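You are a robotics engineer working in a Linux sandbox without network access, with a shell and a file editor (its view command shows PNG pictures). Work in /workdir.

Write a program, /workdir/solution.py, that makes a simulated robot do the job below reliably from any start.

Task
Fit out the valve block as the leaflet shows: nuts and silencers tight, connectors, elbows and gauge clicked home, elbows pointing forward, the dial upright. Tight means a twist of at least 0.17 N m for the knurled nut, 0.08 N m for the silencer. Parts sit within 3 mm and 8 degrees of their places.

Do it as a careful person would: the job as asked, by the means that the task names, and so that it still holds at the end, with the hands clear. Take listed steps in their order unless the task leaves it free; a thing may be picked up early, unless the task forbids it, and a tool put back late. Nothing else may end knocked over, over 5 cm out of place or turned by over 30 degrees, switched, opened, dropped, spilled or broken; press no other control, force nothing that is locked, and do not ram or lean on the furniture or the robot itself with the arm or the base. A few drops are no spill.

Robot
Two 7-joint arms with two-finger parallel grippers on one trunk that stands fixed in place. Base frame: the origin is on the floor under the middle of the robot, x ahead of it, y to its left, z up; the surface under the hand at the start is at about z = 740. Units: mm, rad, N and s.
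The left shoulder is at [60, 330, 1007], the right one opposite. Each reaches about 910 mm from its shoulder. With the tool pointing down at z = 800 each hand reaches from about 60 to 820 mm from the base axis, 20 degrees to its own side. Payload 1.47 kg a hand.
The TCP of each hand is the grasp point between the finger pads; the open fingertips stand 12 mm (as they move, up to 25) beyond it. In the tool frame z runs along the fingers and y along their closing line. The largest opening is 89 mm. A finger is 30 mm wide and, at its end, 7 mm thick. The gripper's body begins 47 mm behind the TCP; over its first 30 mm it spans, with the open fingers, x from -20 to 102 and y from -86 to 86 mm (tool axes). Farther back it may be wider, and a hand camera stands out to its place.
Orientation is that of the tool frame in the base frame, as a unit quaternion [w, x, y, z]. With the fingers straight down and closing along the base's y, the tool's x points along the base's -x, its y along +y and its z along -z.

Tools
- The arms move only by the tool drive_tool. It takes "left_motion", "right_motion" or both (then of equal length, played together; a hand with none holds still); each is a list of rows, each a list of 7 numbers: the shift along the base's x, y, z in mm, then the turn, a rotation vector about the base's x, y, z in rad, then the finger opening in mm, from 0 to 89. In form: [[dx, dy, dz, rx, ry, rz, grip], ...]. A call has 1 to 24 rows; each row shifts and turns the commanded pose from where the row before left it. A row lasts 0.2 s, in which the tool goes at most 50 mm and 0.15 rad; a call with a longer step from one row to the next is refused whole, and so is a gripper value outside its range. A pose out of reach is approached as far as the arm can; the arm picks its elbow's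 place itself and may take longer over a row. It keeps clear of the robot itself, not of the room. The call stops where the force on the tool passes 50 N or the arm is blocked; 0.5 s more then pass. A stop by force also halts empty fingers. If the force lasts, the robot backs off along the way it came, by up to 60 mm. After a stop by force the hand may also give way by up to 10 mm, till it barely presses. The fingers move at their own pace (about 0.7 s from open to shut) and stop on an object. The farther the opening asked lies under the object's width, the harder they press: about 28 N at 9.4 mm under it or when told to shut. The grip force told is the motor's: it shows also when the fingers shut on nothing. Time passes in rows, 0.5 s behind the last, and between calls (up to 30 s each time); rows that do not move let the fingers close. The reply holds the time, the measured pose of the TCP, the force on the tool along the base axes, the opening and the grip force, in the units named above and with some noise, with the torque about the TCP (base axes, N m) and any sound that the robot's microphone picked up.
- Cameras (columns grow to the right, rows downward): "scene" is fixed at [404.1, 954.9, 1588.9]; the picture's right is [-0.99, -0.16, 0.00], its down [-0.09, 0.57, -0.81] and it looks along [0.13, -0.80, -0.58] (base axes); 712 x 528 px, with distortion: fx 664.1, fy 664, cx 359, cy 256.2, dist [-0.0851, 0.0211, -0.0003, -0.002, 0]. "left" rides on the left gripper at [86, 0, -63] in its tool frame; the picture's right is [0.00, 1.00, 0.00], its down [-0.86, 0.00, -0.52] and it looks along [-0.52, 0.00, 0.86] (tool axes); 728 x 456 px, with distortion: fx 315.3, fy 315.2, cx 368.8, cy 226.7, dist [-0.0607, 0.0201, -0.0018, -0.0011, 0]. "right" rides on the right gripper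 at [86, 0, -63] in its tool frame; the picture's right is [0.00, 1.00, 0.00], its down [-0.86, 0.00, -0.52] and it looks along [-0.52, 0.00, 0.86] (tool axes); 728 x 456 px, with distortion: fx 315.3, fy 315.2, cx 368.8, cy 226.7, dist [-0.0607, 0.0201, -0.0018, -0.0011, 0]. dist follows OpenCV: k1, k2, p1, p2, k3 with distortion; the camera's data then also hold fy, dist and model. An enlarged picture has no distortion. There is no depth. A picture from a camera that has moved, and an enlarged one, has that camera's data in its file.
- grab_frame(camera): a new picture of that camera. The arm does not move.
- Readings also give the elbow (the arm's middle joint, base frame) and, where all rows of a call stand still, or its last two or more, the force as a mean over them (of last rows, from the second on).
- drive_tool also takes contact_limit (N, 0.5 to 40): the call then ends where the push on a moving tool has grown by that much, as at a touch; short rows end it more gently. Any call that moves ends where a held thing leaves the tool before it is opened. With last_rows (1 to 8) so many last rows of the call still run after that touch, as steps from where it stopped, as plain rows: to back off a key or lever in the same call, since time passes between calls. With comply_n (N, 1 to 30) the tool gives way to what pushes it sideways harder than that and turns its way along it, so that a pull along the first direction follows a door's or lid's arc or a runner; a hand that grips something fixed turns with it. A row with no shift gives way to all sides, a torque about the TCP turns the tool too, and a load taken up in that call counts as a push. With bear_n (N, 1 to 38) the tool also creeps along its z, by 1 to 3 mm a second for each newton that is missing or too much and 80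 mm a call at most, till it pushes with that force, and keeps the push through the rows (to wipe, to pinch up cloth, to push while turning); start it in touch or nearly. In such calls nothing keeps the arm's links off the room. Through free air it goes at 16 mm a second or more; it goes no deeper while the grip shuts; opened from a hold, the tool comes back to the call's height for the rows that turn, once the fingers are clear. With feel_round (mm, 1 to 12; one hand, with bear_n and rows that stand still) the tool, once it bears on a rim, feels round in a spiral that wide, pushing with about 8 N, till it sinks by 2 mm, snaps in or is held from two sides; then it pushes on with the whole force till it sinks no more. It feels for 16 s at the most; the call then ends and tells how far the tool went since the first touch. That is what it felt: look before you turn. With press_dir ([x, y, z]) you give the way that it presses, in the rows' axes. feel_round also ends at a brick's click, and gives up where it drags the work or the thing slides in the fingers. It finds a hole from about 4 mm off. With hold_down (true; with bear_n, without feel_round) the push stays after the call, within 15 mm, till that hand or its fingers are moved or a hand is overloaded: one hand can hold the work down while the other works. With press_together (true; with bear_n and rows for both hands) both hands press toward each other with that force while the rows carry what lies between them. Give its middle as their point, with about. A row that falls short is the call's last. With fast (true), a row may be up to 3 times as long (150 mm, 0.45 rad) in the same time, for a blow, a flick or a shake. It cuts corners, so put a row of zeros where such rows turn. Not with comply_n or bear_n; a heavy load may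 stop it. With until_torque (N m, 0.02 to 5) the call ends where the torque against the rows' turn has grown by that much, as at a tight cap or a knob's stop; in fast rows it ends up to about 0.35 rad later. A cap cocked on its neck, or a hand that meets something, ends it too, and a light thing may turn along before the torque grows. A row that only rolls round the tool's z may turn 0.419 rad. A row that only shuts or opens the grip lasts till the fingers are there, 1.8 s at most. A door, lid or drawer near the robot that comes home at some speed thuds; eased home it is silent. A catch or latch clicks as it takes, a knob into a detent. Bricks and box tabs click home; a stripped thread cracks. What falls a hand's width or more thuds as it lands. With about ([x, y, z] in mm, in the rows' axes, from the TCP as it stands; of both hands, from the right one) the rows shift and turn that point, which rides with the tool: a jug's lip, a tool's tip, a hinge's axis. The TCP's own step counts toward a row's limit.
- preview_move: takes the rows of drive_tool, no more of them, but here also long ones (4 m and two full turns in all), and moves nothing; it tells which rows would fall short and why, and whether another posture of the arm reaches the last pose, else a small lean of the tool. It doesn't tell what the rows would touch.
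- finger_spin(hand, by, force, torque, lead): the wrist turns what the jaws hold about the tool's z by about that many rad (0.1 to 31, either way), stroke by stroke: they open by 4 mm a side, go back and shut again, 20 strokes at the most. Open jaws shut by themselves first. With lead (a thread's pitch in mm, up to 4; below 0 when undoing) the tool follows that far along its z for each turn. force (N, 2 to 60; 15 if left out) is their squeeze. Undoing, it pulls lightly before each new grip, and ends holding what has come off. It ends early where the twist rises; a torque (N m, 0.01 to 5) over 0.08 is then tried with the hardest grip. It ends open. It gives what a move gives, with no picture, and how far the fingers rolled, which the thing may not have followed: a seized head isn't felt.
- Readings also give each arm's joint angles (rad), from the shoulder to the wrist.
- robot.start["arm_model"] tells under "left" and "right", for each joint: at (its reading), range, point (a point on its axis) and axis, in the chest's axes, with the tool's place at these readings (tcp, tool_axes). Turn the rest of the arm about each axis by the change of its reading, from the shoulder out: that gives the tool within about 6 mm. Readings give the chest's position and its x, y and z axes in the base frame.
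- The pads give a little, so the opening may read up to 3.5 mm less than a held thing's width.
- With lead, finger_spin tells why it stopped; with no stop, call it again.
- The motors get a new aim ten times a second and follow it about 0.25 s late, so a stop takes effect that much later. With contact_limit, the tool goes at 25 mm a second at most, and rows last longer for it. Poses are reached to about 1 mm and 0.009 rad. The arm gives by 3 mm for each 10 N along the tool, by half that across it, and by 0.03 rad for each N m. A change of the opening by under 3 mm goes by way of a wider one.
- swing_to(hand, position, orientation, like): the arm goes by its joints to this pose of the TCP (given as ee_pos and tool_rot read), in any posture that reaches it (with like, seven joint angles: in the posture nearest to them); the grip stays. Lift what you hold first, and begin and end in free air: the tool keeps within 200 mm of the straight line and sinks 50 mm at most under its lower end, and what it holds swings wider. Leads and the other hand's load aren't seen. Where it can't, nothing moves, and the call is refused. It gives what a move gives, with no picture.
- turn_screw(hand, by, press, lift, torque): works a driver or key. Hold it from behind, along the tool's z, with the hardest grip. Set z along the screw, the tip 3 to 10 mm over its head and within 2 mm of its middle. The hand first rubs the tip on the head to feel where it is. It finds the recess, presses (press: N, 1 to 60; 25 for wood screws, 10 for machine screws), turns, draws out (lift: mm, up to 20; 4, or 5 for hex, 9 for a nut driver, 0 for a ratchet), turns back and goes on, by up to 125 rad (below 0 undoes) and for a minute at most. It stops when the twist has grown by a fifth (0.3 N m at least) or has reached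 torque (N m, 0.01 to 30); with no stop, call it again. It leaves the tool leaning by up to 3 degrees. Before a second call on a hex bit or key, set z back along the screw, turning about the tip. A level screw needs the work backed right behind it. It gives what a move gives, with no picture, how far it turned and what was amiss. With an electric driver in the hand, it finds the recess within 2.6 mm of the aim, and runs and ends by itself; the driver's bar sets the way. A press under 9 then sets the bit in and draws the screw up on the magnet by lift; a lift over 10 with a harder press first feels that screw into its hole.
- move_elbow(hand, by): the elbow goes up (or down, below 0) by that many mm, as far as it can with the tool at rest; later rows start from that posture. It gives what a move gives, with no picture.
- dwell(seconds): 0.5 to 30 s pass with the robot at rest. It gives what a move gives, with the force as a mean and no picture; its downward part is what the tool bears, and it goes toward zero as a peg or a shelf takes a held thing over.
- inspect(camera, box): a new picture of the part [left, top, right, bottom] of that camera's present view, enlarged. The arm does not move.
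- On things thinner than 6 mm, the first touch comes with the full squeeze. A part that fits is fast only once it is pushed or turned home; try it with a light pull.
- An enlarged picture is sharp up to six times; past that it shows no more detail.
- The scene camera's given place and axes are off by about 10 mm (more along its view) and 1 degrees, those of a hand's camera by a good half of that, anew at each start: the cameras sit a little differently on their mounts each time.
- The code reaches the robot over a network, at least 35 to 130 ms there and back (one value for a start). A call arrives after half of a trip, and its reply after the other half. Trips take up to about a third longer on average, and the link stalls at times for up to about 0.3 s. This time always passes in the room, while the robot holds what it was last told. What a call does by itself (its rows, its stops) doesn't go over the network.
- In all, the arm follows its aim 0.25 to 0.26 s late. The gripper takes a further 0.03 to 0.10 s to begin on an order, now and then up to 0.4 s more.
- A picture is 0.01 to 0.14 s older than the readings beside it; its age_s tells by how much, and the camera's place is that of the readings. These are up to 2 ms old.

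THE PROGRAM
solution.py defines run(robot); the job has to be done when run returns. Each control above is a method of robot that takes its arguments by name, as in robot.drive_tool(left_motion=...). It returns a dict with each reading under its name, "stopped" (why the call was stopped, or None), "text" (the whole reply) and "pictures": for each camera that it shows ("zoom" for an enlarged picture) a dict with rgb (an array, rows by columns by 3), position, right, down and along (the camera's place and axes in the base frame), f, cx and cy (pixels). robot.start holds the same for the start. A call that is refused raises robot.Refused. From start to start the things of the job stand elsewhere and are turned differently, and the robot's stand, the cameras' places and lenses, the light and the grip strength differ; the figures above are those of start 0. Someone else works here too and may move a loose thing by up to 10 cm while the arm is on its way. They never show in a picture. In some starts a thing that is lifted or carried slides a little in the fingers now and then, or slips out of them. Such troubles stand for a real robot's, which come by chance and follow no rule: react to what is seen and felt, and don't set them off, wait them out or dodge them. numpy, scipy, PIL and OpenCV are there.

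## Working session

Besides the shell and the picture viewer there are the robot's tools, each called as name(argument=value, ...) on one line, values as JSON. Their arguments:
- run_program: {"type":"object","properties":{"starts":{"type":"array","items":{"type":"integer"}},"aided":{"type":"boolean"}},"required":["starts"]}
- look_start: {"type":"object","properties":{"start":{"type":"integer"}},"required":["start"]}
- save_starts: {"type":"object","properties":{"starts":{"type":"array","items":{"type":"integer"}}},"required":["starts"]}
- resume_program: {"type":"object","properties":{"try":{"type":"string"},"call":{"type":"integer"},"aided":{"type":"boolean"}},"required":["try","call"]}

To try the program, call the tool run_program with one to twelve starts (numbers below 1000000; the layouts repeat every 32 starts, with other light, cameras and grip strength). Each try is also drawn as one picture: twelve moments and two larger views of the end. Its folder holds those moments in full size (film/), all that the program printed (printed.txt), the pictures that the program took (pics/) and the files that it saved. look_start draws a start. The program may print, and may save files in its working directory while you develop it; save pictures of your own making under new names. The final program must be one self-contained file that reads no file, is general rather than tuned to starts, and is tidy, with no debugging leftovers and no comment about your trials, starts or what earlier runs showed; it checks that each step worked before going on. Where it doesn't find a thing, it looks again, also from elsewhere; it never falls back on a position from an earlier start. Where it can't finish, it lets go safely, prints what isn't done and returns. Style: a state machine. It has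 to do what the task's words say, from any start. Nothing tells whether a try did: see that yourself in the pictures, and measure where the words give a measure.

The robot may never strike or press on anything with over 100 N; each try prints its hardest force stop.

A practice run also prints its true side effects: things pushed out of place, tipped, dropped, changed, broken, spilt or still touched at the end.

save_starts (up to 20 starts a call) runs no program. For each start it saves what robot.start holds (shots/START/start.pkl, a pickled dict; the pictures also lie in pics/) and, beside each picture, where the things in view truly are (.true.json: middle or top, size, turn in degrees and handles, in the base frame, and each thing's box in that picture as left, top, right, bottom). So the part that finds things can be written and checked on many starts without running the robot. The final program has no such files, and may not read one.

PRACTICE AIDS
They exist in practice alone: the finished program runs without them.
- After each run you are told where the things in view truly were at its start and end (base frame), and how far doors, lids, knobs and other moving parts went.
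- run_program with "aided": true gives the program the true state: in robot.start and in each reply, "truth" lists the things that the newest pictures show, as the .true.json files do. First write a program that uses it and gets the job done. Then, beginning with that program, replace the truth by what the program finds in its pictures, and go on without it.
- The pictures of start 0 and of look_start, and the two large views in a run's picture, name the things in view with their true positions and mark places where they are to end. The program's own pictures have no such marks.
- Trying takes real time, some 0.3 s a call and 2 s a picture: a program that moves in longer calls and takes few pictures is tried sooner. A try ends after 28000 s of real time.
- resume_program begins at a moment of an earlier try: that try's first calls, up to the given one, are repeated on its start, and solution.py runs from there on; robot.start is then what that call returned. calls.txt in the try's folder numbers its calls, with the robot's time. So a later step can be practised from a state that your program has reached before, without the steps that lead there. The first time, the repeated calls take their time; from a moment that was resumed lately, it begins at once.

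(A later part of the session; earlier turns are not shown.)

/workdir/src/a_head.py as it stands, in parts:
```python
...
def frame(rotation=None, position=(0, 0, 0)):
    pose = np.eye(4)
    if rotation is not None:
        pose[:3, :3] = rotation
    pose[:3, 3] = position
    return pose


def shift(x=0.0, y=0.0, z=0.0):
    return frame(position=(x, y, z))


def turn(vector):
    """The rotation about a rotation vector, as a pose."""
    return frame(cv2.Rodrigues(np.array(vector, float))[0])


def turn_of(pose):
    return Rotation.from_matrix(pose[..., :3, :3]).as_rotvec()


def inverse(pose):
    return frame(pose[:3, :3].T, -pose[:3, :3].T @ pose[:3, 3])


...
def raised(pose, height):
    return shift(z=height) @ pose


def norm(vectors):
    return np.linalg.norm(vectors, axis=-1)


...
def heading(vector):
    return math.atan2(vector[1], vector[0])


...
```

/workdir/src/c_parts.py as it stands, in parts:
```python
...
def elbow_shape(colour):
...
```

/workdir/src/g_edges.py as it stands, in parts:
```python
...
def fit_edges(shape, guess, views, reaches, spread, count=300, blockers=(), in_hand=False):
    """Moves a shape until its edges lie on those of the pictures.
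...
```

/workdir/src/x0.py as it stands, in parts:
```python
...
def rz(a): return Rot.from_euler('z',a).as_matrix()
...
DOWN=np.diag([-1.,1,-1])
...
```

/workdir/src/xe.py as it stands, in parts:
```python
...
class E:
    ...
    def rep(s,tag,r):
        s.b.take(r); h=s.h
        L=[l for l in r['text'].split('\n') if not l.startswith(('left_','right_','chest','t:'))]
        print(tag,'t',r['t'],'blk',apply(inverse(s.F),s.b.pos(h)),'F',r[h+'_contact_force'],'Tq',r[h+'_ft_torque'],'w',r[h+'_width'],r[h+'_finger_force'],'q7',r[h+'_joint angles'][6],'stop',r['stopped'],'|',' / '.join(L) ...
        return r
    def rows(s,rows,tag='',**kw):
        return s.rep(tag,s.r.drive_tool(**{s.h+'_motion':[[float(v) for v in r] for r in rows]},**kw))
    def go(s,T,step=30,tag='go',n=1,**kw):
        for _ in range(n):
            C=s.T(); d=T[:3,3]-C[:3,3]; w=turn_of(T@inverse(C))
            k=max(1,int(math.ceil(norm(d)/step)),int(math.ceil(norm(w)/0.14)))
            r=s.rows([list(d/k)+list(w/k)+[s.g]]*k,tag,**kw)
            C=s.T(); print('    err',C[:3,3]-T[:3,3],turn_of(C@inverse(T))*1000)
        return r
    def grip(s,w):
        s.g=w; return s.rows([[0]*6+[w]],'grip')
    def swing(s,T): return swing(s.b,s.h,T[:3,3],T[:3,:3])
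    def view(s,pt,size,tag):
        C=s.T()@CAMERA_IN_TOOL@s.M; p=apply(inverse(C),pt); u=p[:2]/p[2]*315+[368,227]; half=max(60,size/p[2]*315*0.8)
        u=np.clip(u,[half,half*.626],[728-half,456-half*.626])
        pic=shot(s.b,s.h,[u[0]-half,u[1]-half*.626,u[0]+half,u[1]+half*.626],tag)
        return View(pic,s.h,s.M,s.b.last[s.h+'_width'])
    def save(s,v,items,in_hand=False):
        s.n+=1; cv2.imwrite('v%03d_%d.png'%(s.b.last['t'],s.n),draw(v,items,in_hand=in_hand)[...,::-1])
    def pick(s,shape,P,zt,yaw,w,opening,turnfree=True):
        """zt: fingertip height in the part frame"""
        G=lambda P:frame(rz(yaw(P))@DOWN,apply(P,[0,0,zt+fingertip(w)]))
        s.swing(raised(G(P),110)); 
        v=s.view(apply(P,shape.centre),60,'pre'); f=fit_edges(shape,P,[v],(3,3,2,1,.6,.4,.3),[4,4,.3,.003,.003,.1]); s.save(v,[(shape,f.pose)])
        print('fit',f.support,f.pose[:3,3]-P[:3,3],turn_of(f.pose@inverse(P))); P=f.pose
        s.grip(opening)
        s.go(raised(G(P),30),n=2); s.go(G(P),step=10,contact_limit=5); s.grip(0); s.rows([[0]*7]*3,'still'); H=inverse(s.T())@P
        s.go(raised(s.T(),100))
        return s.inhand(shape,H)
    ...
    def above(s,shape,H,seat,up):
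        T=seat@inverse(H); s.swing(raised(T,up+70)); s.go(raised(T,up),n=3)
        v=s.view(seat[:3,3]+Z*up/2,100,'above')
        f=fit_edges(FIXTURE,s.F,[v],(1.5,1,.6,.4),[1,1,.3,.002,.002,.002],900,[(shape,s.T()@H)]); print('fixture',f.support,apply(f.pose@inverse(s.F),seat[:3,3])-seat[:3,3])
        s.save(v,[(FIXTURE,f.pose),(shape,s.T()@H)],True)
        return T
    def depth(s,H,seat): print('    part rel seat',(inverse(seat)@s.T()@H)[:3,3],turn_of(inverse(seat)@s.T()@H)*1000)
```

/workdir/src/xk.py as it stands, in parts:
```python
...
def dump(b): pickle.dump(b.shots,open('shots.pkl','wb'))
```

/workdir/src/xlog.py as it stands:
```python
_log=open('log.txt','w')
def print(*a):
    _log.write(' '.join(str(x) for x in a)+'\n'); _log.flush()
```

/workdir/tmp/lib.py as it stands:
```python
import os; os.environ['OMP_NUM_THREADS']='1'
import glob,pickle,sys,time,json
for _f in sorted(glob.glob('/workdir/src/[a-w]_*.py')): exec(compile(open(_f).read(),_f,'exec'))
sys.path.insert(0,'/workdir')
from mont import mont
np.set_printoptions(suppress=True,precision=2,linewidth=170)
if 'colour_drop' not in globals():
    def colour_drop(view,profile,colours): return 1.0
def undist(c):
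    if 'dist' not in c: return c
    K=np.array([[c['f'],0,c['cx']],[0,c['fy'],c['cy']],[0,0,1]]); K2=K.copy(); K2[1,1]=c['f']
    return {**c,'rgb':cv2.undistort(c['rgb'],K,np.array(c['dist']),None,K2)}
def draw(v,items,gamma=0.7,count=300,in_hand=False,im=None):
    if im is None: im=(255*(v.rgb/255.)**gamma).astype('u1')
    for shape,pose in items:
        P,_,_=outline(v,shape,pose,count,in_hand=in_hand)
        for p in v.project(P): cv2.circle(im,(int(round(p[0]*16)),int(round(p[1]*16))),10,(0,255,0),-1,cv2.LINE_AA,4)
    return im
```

```bash
cd /workdir/runs/010_start1; cat log.txt | sed 's/  */ /g' | cut -c1-250
```

```text
swing left [ 350 400 1100] -> [ 349.8 400.3 1099.8] rerr [-0. 0. 0.] q [-0.25 -0.6 0.01 2.2 0.01 1.54 2.1 ] [-0.269, -0.602, 0.023, 2.199, 0.012, 1.543, 2.089] stop None t 5.9 real 4.6 t: 5.9 fkerr [ 0.4 -0.9 -0.1]
swing right [ 547. -167. 900.] -> [ 547.4 -166.8 900.2] rerr [ 0. -0. -0.] q [ 0.33 0.21 -0.01 1.98 0. 0.95 -0.32] [0.278, 0.218, 0.049, 1.969, -0.014, 0.96, -0.311] stop None t 10.1 real 3.2 t: 10.1 fkerr [-0.2 -0.1 -0.4]
[0. 0. 0.] 1 0 err [ 0. -0.2 0.2] [-1.26 3.8 1.28] q [0.278, 0.216, 0.049, 1.97, -0.012, 0.958, -0.309] 10.8
[0. 0. 0.] 5 0 err [ 0.1 -0.2 0.2] [-1.26 3.8 1.28] q [0.278, 0.216, 0.049, 1.97, -0.012, 0.958, -0.309] 12.4
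[0. 0. 0.] 10 0 err [ 0.1 -0.2 0.2] [-1.26 3.8 1.28] q [0.278, 0.216, 0.049, 1.97, -0.012, 0.958, -0.309] 15.0
[0. 0.5 0. ] 1 0 err [-0.7 -0.4 0.3] [-1.26 3.8 1.28] q [0.278, 0.215, 0.049, 1.974, -0.012, 0.958, -0.309] 15.8
[0. 0.5 0. ] 1 0 err [-0.8 0.3 0.3] [-1.26 3.8 1.28] q [0.279, 0.216, 0.051, 1.972, -0.012, 0.958, -0.307] 16.6
[0. 0.5 0. ] 1 0 err [-1.1 -0.3 -0.9] [-1.26 3.8 1.28] q [0.279, 0.216, 0.051, 1.974, -0.014, 0.956, -0.307] 17.3
[0. 0.5 0. ] 1 0 err [0.3 0.2 0.2] [-1.26 3.8 1.28] q [0.279, 0.22, 0.051, 1.967, -0.014, 0.96, -0.305] 18.1
[0. 0.5 0. ] 1 0 err [ 0.3 -0.5 0.1] [-1.26 3.8 1.28] q [0.279, 0.22, 0.051, 1.967, -0.014, 0.96, -0.305] 18.9
[0. 0.5 0. ] 1 0 err [0.5 0.4 0.1] [-1.26 3.8 1.28] q [0.281, 0.222, 0.051, 1.965, -0.014, 0.96, -0.304] 19.6
[-0. -0.5 -0. ] 1 0 err [-0.7 -0.2 -1. ] [-1.26 3.8 1.28] q [0.279, 0.218, 0.051, 1.972, -0.014, 0.956, -0.304] 20.4
[-0. -0.5 -0. ] 1 0 err [-0.6 0.4 -0.9] [-1.26 3.8 1.28] q [0.279, 0.218, 0.051, 1.972, -0.014, 0.956, -0.304] 21.2
[-0. -0.5 -0. ] 1 0 err [ 0.1 -0.4 -1. ] [-1.26 3.8 -0.62] q [0.278, 0.22, 0.051, 1.97, -0.014, 0.956, -0.307] 22.0
[-0. -0.5 -0. ] 1 0 err [-0.1 -1. -1.2] [-1.26 3.8 -0.62] q [0.276, 0.218, 0.049, 1.972, -0.012, 0.956, -0.309] 22.7
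[-0. -0.5 -0. ] 1 0 err [-0.8 -0.2 -0.7] [-1.26 3.8 1.28] q [0.278, 0.215, 0.051, 1.976, -0.012, 0.955, -0.307] 23.5
[-0. -0.5 -0. ] 1 0 err [-0.9 0.2 -0.8] [-1.26 3.8 1.28] q [0.278, 0.215, 0.051, 1.976, -0.012, 0.955, -0.309] 24.3
[-0. -0.5 -0. ] 1 0 err [-0.9 -0.4 -1. ] [-1.26 3.8 -0.62] q [0.276, 0.215, 0.049, 1.977, -0.012, 0.955, -0.311] 25.0
[-0. -0.5 -0. ] 1 0 err [-0.4 -1.1 -1.1] [-1.26 3.8 -0.62] q [0.274, 0.215, 0.049, 1.976, -0.012, 0.955, -0.312] 25.8
[-0. -0.5 -0. ] 1 0 err [-0.2 -0.4 0.1] [-1.26 3.8 1.28] q [0.274, 0.215, 0.049, 1.974, -0.012, 0.956, -0.312] 26.6
[-0. -0.5 -0. ] 1 0 err [-0.3 0.1 0.1] [-1.26 3.8 1.28] q [0.274, 0.215, 0.049, 1.974, -0.012, 0.956, -0.312] 27.4
[0. 0.5 0. ] 1 0 err [-0.3 -0.4 0. ] [-1.26 3.8 1.28] q [0.274, 0.215, 0.049, 1.974, -0.012, 0.956, -0.312] 28.1
[0. 0.5 0. ] 1 0 err [-0.1 0.1 -0.2] [-1.26 3.8 1.28] q [0.276, 0.216, 0.049, 1.972, -0.012, 0.958, -0.311] 28.9
[0. 0.5 0. ] 1 0 err [ 0. 0.7 -0.1] [-1.26 3.8 1.28] q [0.276, 0.216, 0.051, 1.97, -0.012, 0.958, -0.309] 29.7
[0. 0.5 0. ] 1 0 err [-0.9 0.4 -0.2] [-1.26 3.8 1.28] q [0.278, 0.215, 0.051, 1.974, -0.012, 0.956, -0.309] 30.5
[0.5 0. 0. ] 1 0 err [-0.5 0.1 -0.3] [-1.26 3.8 1.28] q [0.276, 0.216, 0.051, 1.97, -0.012, 0.958, -0.309] 31.2
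[0.5 0. 0. ] 1 0 err [ 0.1 0.1 -0.2] [-1.26 3.8 -0.62] q [0.276, 0.22, 0.049, 1.967, -0.012, 0.958, -0.309] 32.0
[0.5 0. 0. ] 1 0 err [-0.5 0.1 -0.2] [-1.26 3.8 1.28] q [0.276, 0.22, 0.049, 1.967, -0.014, 0.958, -0.309] 32.8
[0.5 0. 0. ] 1 0 err [-0.3 0. -0.2] [-1.26 3.8 1.28] q [0.276, 0.223, 0.049, 1.963, -0.014, 0.96, -0.311] 33.5
[0.5 0. 0. ] 1 0 err [-0.9 0.1 -0.3] [-1.26 3.8 1.28] q [0.276, 0.222, 0.049, 1.963, -0.014, 0.96, -0.311] 34.3
[0.5 0. 0. ] 1 0 err [-0.2 -0.5 -0.1] [-1.26 3.8 1.28] q [0.274, 0.225, 0.049, 1.96, -0.014, 0.96, -0.311] 35.1
[-0.5 -0. -0. ] 1 0 err [-0.5 0. 0.9] [-1.26 3.8 1.28] q [0.276, 0.222, 0.049, 1.962, -0.014, 0.962, -0.311] 35.9
[-0.5 -0. -0. ] 1 0 err [0.1 0. 0.9] [-1.26 3.8 1.28] q [0.276, 0.222, 0.049, 1.962, -0.014, 0.962, -0.311] 36.6
[-0.5 -0. -0. ] 1 0 err [-0.5 0.2 2.2] [-1.26 3.8 1.28] q [0.276, 0.216, 0.051, 1.965, -0.012, 0.963, -0.311] 37.4
[-0.5 -0. -0. ] 1 0 err [-0.4 -0.2 0.7] [-1.26 3.8 1.28] q [0.276, 0.218, 0.051, 1.967, -0.012, 0.962, -0.309] 38.2
[-0.5 -0. -0. ] 1 0 err [ 0.2 -0.1 0.9] [-1.26 3.8 1.28] q [0.276, 0.218, 0.051, 1.967, -0.012, 0.962, -0.309] 39.0
[-0.5 -0. -0. ] 1 0 err [-0.4 -0.9 0.9] [-1.26 3.8 -0.62] q [0.276, 0.213, 0.049, 1.972, -0.012, 0.96, -0.311] 39.7
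[-0.5 -0. -0. ] 1 0 err [ 0.2 -0.7 0.8] [-1.26 3.8 1.28] q [0.276, 0.215, 0.049, 1.972, -0.012, 0.96, -0.311] 40.5
[-0.5 -0. -0. ] 1 0 err [ 0.2 -0.6 0.5] [-1.26 3.8 1.28] q [0.276, 0.213, 0.051, 1.974, -0.012, 0.956, -0.311] 41.3
[-0.5 -0. -0. ] 1 0 err [ 0.5 -0.7 0. ] [-1.26 3.8 1.28] q [0.276, 0.213, 0.051, 1.974, -0.012, 0.958, -0.311] 42.1
[-0.5 -0. -0. ] 1 0 err [ 0.2 -0.6 0.3] [-1.26 3.8 1.28] q [0.276, 0.211, 0.051, 1.979, -0.012, 0.956, -0.309] 42.8
[0.5 0. 0. ] 1 0 err [-0.4 0.7 0. ] [-1.26 3.8 1.28] q [0.278, 0.213, 0.051, 1.977, -0.012, 0.956, -0.307] 43.6
[0.5 0. 0. ] 1 0 err [ 0.4 0.2 -0.1] [-1.26 3.8 1.28] q [0.276, 0.215, 0.051, 1.972, -0.014, 0.958, -0.307] 44.4
[0.5 0. 0. ] 1 0 err [-0.2 0.3 0. ] [-1.26 3.8 1.28] q [0.276, 0.215, 0.051, 1.972, -0.014, 0.958, -0.307] 45.1
[0.5 0. 0. ] 1 0 err [0.4 1.4 0. ] [-1.26 3.8 1.28] q [0.278, 0.22, 0.051, 1.967, -0.014, 0.96, -0.307] 45.9
[0. 0. 0.5] 1 0 err [ 0.4 1.3 -0.5] [-1.26 3.8 1.28] q [0.278, 0.218, 0.051, 1.967, -0.014, 0.96, -0.307] 46.7
[0. 0. 0.5] 1 0 err [0.5 1.3 1.3] [-1.26 3.8 1.28] q [0.278, 0.216, 0.051, 1.965, -0.014, 0.965, -0.307] 47.5
[0. 0. 0.5] 1 0 err [0.3 1.3 0.5] [-1.26 3.8 1.28] q [0.278, 0.216, 0.051, 1.965, -0.014, 0.965, -0.307] 48.2
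[0. 0. 0.5] 1 0 err [ 0.1 -0.1 0.1] [-1.89 5.69 -0.62] q [0.276, 0.215, 0.051, 1.967, -0.012, 0.965, -0.309] 49.0
[0. 0. 0.5] 1 0 err [ 0.4 0. -0.5] [-1.26 3.8 1.28] q [0.276, 0.215, 0.051, 1.967, -0.012, 0.963, -0.309] 49.8
[0. 0. 0.5] 1 0 err [1.4 0. 0.2] [-1.26 3.8 1.28] q [0.274, 0.216, 0.051, 1.962, -0.012, 0.967, -0.311] 50.5
[-0. -0. -0.5] 1 0 err [1.3 0.1 0.6] [-1.26 3.8 1.28] q [0.276, 0.216, 0.051, 1.962, -0.012, 0.967, -0.311] 51.3
[-0. -0. -0.5] 1 0 err [ 0. -1.1 1.1] [-1.26 3.8 1.28] q [0.274, 0.211, 0.051, 1.969, -0.012, 0.965, -0.311] 52.1
[-0. -0. -0.5] 1 0 err [ 0.2 -1.1 0. ] [-1.26 3.8 1.28] q [0.274, 0.215, 0.051, 1.969, -0.012, 0.963, -0.311] 52.9
[-0. -0. -0.5] 1 0 err [ 0.3 -0.8 -0.6] [-1.26 3.8 1.28] q [0.274, 0.216, 0.051, 1.97, -0.012, 0.96, -0.311] 53.6
[-0. -0. -0.5] 1 0 err [ 0.1 0.3 -0.9] [-1.26 3.8 1.28] q [0.276, 0.218, 0.051, 1.969, -0.014, 0.958, -0.309] 54.4
[-0. -0. -0.5] 1 0 err [ 0.2 0.2 -0.3] [-1.26 3.8 1.28] q [0.276, 0.218, 0.051, 1.97, -0.014, 0.958, -0.309] 55.2
[-0. -0. -0.5] 1 0 err [0.2 0.2 0.2] [-1.26 3.8 1.28] q [0.276, 0.218, 0.051, 1.97, -0.014, 0.958, -0.309] 56.0
[-0. -0. -0.5] 1 0 err [ 0.2 -1. -0.6] [-1.26 3.8 -0.62] q [0.274, 0.218, 0.051, 1.972, -0.014, 0.955, -0.311] 56.7
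[-0. -0. -0.5] 1 0 err [ 0.4 -0.8 -1. ] [-1.26 3.8 1.28] q [0.274, 0.22, 0.051, 1.974, -0.014, 0.951, -0.311] 57.5
[-0. -0. -0.5] 1 0 err [ 0.2 -1.1 -1.7] [-1.26 3.8 1.28] q [0.274, 0.222, 0.051, 1.976, -0.014, 0.949, -0.311] 58.3
[0. 0. 0.5] 1 0 err [-0.2 0. -0.9] [-1.26 3.8 1.28] q [0.276, 0.22, 0.051, 1.974, -0.014, 0.951, -0.309] 59.0
[0. 0. 0.5] 1 0 err [-0.2 0.2 -0.3] [-1.26 3.8 1.28] q [0.276, 0.218, 0.051, 1.972, -0.014, 0.955, -0.309] 59.8
[0. 0. 0.5] 1 0 err [ 1. -0.1 -0.8] [-1.26 3.8 1.28] q [0.274, 0.222, 0.051, 1.969, -0.014, 0.956, -0.309] 60.6
[0. 0. 0.5] 1 0 err [ 1. -0.1 -0.1] [-1.26 3.8 1.28] q [0.274, 0.22, 0.051, 1.967, -0.014, 0.958, -0.311] 61.4
[ 0. 0. 10.] 1 0 err [-1.1 0.2 0.4] [-0.63 1.9 -0.62] q [0.274, 0.199, 0.052, 1.963, -0.012, 0.981, -0.309] 62.1
[0. 0. 0.] 4 0 err [-0.8 0.3 0.9] [ 0. 0. -0.62] q [0.274, 0.199, 0.052, 1.963, -0.012, 0.981, -0.309] 63.5
[ -0. -0. -10.] 1 0 err [-1.4 0.7 0.9] [ 0. 0. -0.62] q [0.276, 0.211, 0.052, 1.977, -0.014, 0.955, -0.307] 64.3
[0. 0. 0.] 4 0 err [-1.4 0.6 0.9] [ 0. 0. -0.62] q [0.276, 0.209, 0.052, 1.977, -0.014, 0.953, -0.307] 65.7
[ 0. 0. 10.] 1 0 err [-0.1 0.1 -0.4] [ 0. 0. -0.62] q [0.274, 0.202, 0.052, 1.962, -0.012, 0.977, -0.309] 66.5
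[0. 0. 0.] 4 0 err [ 0. 0.3 -0.3] [ 0. 0. -0.62] q [0.274, 0.202, 0.052, 1.962, -0.012, 0.979, -0.307] 67.8
[ -0. -0. -10.] 1 0 err [-0.2 0.5 -0.6] [0. 0. 1.28] q [0.274, 0.215, 0.052, 1.976, -0.014, 0.951, -0.307] 68.6
[0. 0. 0.] 4 0 err [-0.2 0.4 -0.5] [ 0. 0. -0.62] q [0.274, 0.215, 0.052, 1.976, -0.014, 0.951, -0.307] 70.0
[ 0. 0. 10.] 1 0 err [-0.6 0.4 0.3] [ 0. 0. -0.62] q [0.274, 0.199, 0.054, 1.963, -0.012, 0.979, -0.307] 70.7
[0. 0. 0.] 4 0 err [-0.6 0.4 0.2] [ 0. 0. -0.62] q [0.274, 0.201, 0.054, 1.963, -0.012, 0.979, -0.307] 72.1
[ -0. -0. -10.] 1 0 err [-1.4 0.9 -0.4] [ 0. 0. -0.62] q [0.274, 0.213, 0.054, 1.979, -0.014, 0.951, -0.305] 72.9
[0. 0. 0.] 4 0 err [-1.4 0.8 -0.3] [ 0. 0. -0.62] q [0.274, 0.211, 0.054, 1.979, -0.014, 0.949, -0.305] 74.3
[ 0. 0. 10.] 1 0 err [-1.2 0.1 -0.1] [ 0. 0. -0.62] q [0.272, 0.199, 0.054, 1.965, -0.014, 0.977, -0.307] 75.1
[-0. -0. -1.] 10 0 err [-0.5 0.3 0.7] [ 0. 0. -0.62] q [0.272, 0.213, 0.054, 1.974, -0.014, 0.955, -0.307] 77.6
[0. 0. 0.] 4 0 err [-0.4 0.3 0.9] [ 0. 0. -0.62] q [0.272, 0.213, 0.054, 1.974, -0.014, 0.955, -0.307] 79.0
[ 0. 0. 10.] 1 0 err [-0.6 -0.2 0. ] [ 0. 0. -0.62] q [0.271, 0.199, 0.056, 1.963, -0.014, 0.979, -0.309] 79.8
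[-0. -0. -1.] 10 0 err [ 0.4 -0.2 -1.3] [ 0. 0. -0.62] q [0.271, 0.216, 0.054, 1.974, -0.014, 0.949, -0.309] 82.4
[0. 0. 0.] 4 0 err [ 0.5 -0.2 -1. ] [ 0. 0. -0.62] q [0.271, 0.216, 0.054, 1.974, -0.014, 0.951, -0.309] 83.7
[ 0. 0. 10.] 1 0 err [ 0.1 0.1 -0.7] [ 0. 0. -0.62] q [0.271, 0.202, 0.056, 1.962, -0.014, 0.976, -0.309] 84.5
[-0. -0. -1.] 10 0 err [-0.4 -0.9 0.2] [ 0. 0. -0.62] q [0.271, 0.213, 0.056, 1.977, -0.014, 0.953, -0.309] 87.1
[0. 0. 0.] 4 0 err [-0.3 -0.8 0.4] [ 0. 0. -0.62] q [0.271, 0.213, 0.056, 1.977, -0.014, 0.953, -0.309] 88.5
[-0. -0. -5.] 1 0 err [ 0.1 -0.6 0. ] [ 0. 0. -0.62] q [0.271, 0.22, 0.056, 1.983, -0.016, 0.939, -0.309] 89.2
[-0. -0. -5.] 1 0 err [ 0. -0.7 -0.9] [ 0. 0. -0.62] q [0.271, 0.229, 0.056, 1.99, -0.016, 0.925, -0.307] 90.0
[-0. -0. -5.] 1 0 err [ 0.1 -0.5 -0.9] [ 0. 0. -0.62] q [0.271, 0.236, 0.056, 1.995, -0.017, 0.911, -0.307] 90.8
[-0. -0. -5.] 1 0 err [ 0.2 -0.4 -1.6] [-0.63 1.9 -0.62] q [0.271, 0.244, 0.056, 2.0, -0.017, 0.897, -0.305] 91.5
[-0. -0. -5.] 1 0 err [ 0.5 0. -1.7] [ 0. 0. -0.62] q [0.271, 0.253, 0.056, 2.005, -0.017, 0.885, -0.305] 92.3
[-0. -0. -5.] 1 0 err [ 0.1 0.2 -0.4] [0. 0. 1.28] q [0.271, 0.258, 0.056, 2.012, -0.019, 0.873, -0.304] 93.1
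[-0. -0. -5.] 1 0 err [-0.1 0.2 0.9] [ 0. 0. -0.62] q [0.271, 0.264, 0.056, 2.016, -0.019, 0.864, -0.304] 93.9
[-0. -0. -5.] 1 0 err [-1.1 0.1 -0.2] [0. 0. 1.28] q [0.271, 0.271, 0.056, 2.025, -0.021, 0.848, -0.302] 94.6
[-0. -0. -5.] 1 0 err [-0.7 -0.5 -0.3] [ 0. 0. -0.62] q [0.269, 0.279, 0.056, 2.028, -0.021, 0.834, -0.304] 95.4
[-0. -0. -5.] 1 0 err [-0.4 -0.2 0.1] [0. 0. 1.28] q [0.271, 0.288, 0.056, 2.032, -0.023, 0.824, -0.304] 96.2
[-0. -0. -5.] 1 0 err [-0.6 0.1 0.6] [0. 0. 1.28] q [0.271, 0.295, 0.056, 2.037, -0.023, 0.81, -0.302] 97.0
[-0. -0. -5.] 1 0 err [-0.9 0.2 0.1] [-0.63 1.9 1.28] q [0.316, 0.305, 0.009, 2.04, -0.003, 0.798, -0.316] 97.7
swing right [ 547.3 -167.3 901.3] -> [ 547.2 -167.2 902.1] rerr [-0. 0. 0.] q [ 0.31 0.21 0.01 1.97 -0. 0.96 -0.32] [0.311, 0.211, 0.012, 1.974, -0.003, 0.955, -0.316] stop None t 98.8 real 0.8 t: 98.8 fkerr [ 0.3 -0.4 -0.4]
swing right [ 547.7 -165.4 900.7] -> [ 547.6 -164.9 900.5] rerr [ 0. 0. -0.] q [ 0.33 0.22 -0.01 1.97 0. 0.96 -0.32] [0.312, 0.216, 0.014, 1.969, -0.003, 0.955, -0.312] stop None t 99.7 real 0.7 t: 99.7 fkerr [ 0.7 -0.7 0.6]
swing right [ 547.4 -168. 899.2] -> [ 547.3 -167.6 899.5] rerr [0. 0. 0.] q [ 0.31 0.21 0.01 1.98 -0. 0.95 -0.32] [0.311, 0.215, 0.012, 1.976, -0.003, 0.951, -0.318] stop None t 100.5 real 0.6 t: 100.5 fkerr [-0. -0. -0.4]
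swing right [ 551.1 -172.1 900.8] -> [ 551. -172.3 900.6] rerr [0. 0. 0.] q [ 0.3 0.22 0.01 1.96 -0. 0.96 -0.33] [0.302, 0.22, 0.009, 1.965, -0.002, 0.958, -0.328] stop None t 101.4 real 1.1 t: 101.4 fkerr [ 0. -0.5 -0.2]
swing right [ 545.7 -167.3 903.3] -> [ 545.9 -167.2 903.1] rerr [ 0. 0. -0.] q [ 0.33 0.2 -0.01 1.98 0. 0.96 -0.32] [0.311, 0.206, 0.014, 1.976, -0.003, 0.958, -0.316] stop None t 102.3 real 0.6 t: 102.3 fkerr [0.3 0.3 0.1]
swing right [ 545.4 -169.6 899.5] -> [ 545.6 -169.8 899.2] rerr [0. 0. 0.] q [ 0.31 0.21 0.01 1.99 -0. 0.95 -0.32] [0.307, 0.208, 0.012, 1.984, -0.003, 0.948, -0.321] stop None t 103.2 real 0.6 t: 103.2 fkerr [ 0.8 -0.2 0.5]
swing right [ 549.1 -163.4 894.9] -> [ 549.5 -163.1 895.5] rerr [-0. 0. -0.] q [ 0.33 0.23 -0. 1.97 0. 0.94 -0.31] [0.314, 0.23, 0.016, 1.967, -0.005, 0.944, -0.309] stop None t 104.0 real 0.7 t: 104.0 fkerr [ 0.1 -0.2 0. ]
swing right [ 547. -166.4 899.5] -> [ 547.2 -167. 898.8] rerr [0. 0. 0.] q [ 0.33 0.21 -0.01 1.98 0. 0.95 -0.32] [0.309, 0.216, 0.014, 1.976, -0.003, 0.949, -0.316] stop None t 105.0 real 0.8 t: 105.0 fkerr [ 0.4 -0.5 -0.1]
```

```bash
cd /workdir; python3 - <<'E'
s=open('src/xe.py').read()
s=s.replace('''        for _ in range(n):
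            C=s.T(); d''','''        for _ in range(1):
            C=s.C; d''')
s=s.replace('''            C=s.T(); print('    err',''','''            C=s.T(); s.C=C if r['stopped'] or 'bear_n' in kw else T; print('    err',''')
s=s.replace("    def swing(s,T): return swing(s.b,s.h,T[:3,3],T[:3,:3])","""    def swing(s,T,tol=9):
        s.C=T
        for k in range(4):
            swing(s.b,s.h,T[:3,3],T[:3,:3])
            if norm((s.T()-T)[:2,3])<tol: break""")
s=s.replace("s.go(raised(T,up),n=3)","s.swing(raised(T,up),0.5)")
s=s.replace("s.go(raised(s.T(),100))","s.go(raised(s.C,100))")
s=s.replace("if not l.startswith(('left_','right_','chest','t:'))","if not l.startswith(('left_','right_','chest','t:','right joints','stopped'))")
open('src/xe.py','w').write(s)
E
cat > solution.py <<'E'
exec(open('/workdir/src/xe.py').read())
def run(robot):
    e=E(robot,'/workdir/tmp/cal1.pkl'); b=e.b
    swing(b,'left',[350,400,1100],rz(-0.8)@DOWN)
    e.F=shift(0.5,0,0)@e.F
    def still(n,tag,**kw):
        r=e.rows([[0]*6+[e.g]]*n,tag,**kw); e.C=e.T(); return r
    def away(shape,seat,w):
        e.grip(w); e.go(raised(e.C,70)); v=e.view(seat[:3,3]+10*Z,80,'seated'); f=fit_edges(shape,seat,[v],(2,2,1,.6,.4),[.3,.3,4,.005,.005,.1]); e.save(v,[(shape,f.pose)])
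        print('SEATED',f.support,(inverse(seat)@f.pose)[:3,3],turn_of(inverse(seat)@f.pose))
    # coil
    H=e.pick(COIL,shift(317,65,740)@turn(np.radians(239)*Z)@shift(13.5,0,0),15,lambda P:heading(P[:3,0]),30,46)
    seat=e.F@shift(28,-27,0)
    T=e.above(COIL,H,seat,48)
    e.go(raised(T,-1),step=3,contact_limit=8); e.depth(H,seat)
    still(8,'bear',bear_n=8); e.depth(H,seat)
    away(COIL,seat,42)
    # nut
    H=e.pick(NUT,shift(456,-141,740)@turn(0.*Z),3,lambda P:0,24.5,40)
    seat=e.F@shift(28,-27,34)
    T=e.above(NUT,H,seat,13)
    e.go(T,step=2,contact_limit=4); e.depth(H,seat)
    still(8,'feel',bear_n=6,feel_round=3); e.depth(H,seat)
    e.view(seat[:3,3],70,'in')
    for k in range(4):
        r=e.rep('spin',robot.finger_spin(hand='right',by=31,force=15,torque=0.25,lead=1.0)); e.depth(H,seat); e.g=r['right_width']
        e.view(seat[:3,3],70,'spun')
        if 'twist' in r['text']: break
    e.C=e.T(); away(NUT,seat,36)
    # connector
    H=e.pick(CONNECTOR,shift(426,-272,740)@turn(np.radians(4)*Z),8,lambda P:heading(P[:3,0]),22,38)
    seat=e.F@shift(-2,27,12)
    dump(b)
    seat=e.F@shift(-2,-27,12)@turn(-np.pi/2*Z*0)
    T=e.above(CONNECTOR,H,seat,30)
    dump(b)
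E
sed -i 's/G=lambda P:frame(rz(yaw(P))@DOWN,apply(P,\[0,0,zt+fingertip(w)\]))/G=lambda P:frame(rz(yaw(P))@DOWN,apply(P,[dx,0,zt+fingertip(w)]))/; s/opening,turnfree=True/opening,dx=0/' src/xe.py
python3 - <<'E'
s=open('/workdir/solution.py').read()
s=s[:s.index('    # connector')]+'''    # connector
    H=e.pick(CONNECTOR,shift(426,-272,740)@turn(np.radians(4)*Z),8,lambda P:heading(P[:3,0]),22,38,-4)
    seat=e.F@shift(-2,-27,12)
    T=e.above(CONNECTOR,H,seat,9)
    e.go(T,step=2,contact_limit=4); e.depth(H,seat)
    for n in (5,10,15,20,28):
        r=still(6,'bear%d'%n,bear_n=n); e.depth(H,seat)
        if 'click' in r['text']: break
    e.go(raised(e.C,4),step=1,contact_limit=5,tag='pull'); e.depth(H,seat); e.go(T,step=1,contact_limit=5)
    away(CONNECTOR,seat,32)
    # gauge
    H=e.pick(GAUGE,shift(293.8,-94.8,759.4),1,lambda P:-1.57,40,54)
    seat=e.F@shift(-28,130,8)@turn(-1.57*0*Z)
    seat=seat@turn(1.57*0*Z)
    T=e.above(GAUGE,H,seat,17)
    e.go(T,step=2,contact_limit=4); e.depth(H,seat)
    for n in (5,10,15,20,28):
        r=still(6,'bear%d'%n,bear_n=n); e.depth(H,seat)
        if 'click' in r['text']: break
    e.go(raised(e.C,4),step=1,contact_limit=5,tag='pull'); e.depth(H,seat); e.go(T,step=1,contact_limit=5)
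    away(GAUGE,seat,50)
    # elbow
    vs=[]
    for yaw in (-1.57,-0.3):
        e.swing(frame(rz(yaw)@DOWN,[522,-297,890])); vs.append(e.view(np.array([522,-297,770]),70,'elbow'))
    EL=elbow_shape('red')
    fs=[fit_edges(EL,shift(522,-297,765)@turn(a*Z)@shift(6.3,0,-4.6),vs,(3,3,2,1,.6,.4),[3,3,3,.1,.1,.3]) for a in np.arange(12)*np.pi/6]
    f=max(fs,key=lambda f:f.support); print(f.support,f.pose); e.save(vs[0],[(EL,f.pose)])
    dump(b)
'''
open('/workdir/solution.py','w').write(s)
E
```

```text
(no output)
```

run_program(starts=[1])

```text
start 1: the program ran to its end; ended at 146 s after 95 calls; force stops 0; side effects: none; picture: runs/011_start1/film.png
truly, at the start (base frame, mm): solenoid coil middle [317.0, 65.0, 757.0], turned 149.0 degrees; solenoid coil middle [469.0, 280.0, 757.0], turned 180.0 degrees; solenoid coil middle [447.0, -39.0, 757.0], turned -13.0 degrees; solenoid coil middle [406.0, 155.0, 761.0], turned -98.0 degrees; knurled nut middle [456.0, -141.0, 746.0], turned -123.0 degrees; coil connector middle [530.0, -381.0, 758.0], turned 164.0 degrees; blue elbow middle [346.0, -380.0, 747.0], turned -141.0 degrees; knurled nut middle [570.0, -446.0, 750.0], turned 78.0 degrees; coil connector middle [660.0, -509.0, 754.0], turned -26.0 degrees; red elbow middle [298.0, -303.0, 747.0], turned 126.0 degrees; knurled nut middle [650.0, -77.0, 746.0], turned -177.0 degrees; coil connector middle [426.0, -272.0, 754.0], turned 4.0 degrees; blue elbow middle [619.0, -22.0, 747.0], turned -49.0 degrees; knurled nut middle [440.0, -213.0, 746.0], turned 171.0 degrees; coil connector middle [639.0, -347.0, 754.0], turned -16.0 degrees; red elbow middle [522.0, -297.0, 765.0], turned 161.0 degrees
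truly, at the end (base frame, mm): solenoid coil middle [534.0, -167.0, 787.0], turned -90.0 degrees; solenoid coil middle [469.0, 280.0, 757.0], turned 180.0 degrees; solenoid coil middle [447.0, -39.0, 757.0], turned -13.0 degrees; solenoid coil middle [406.0, 155.0, 761.0], turned -98.0 degrees; knurled nut middle [456.0, -141.0, 746.0], turned -123.0 degrees; coil connector middle [530.0, -381.0, 758.0], turned 164.0 degrees; blue elbow middle [346.0, -380.0, 747.0], turned -141.0 degrees; knurled nut middle [570.0, -446.0, 750.0], turned 78.0 degrees; coil connector middle [660.0, -509.0, 754.0], turned -26.0 degrees; red elbow middle [298.0, -303.0, 747.0], turned 126.0 degrees; knurled nut middle [650.0, -77.0, 746.0], turned -177.0 degrees; coil connector middle [430.0, -302.0, 754.0], turned 4.0 degrees; blue elbow middle [619.0, -22.0, 747.0], turned -49.0 degrees; knurled nut middle [440.0, -213.0, 746.0], turned 171.0 degrees; coil connector middle [639.0, -347.0, 754.0], turned -16.0 degrees; red elbow middle [522.0, -297.0, 765.0], turned 161.0 degrees
```

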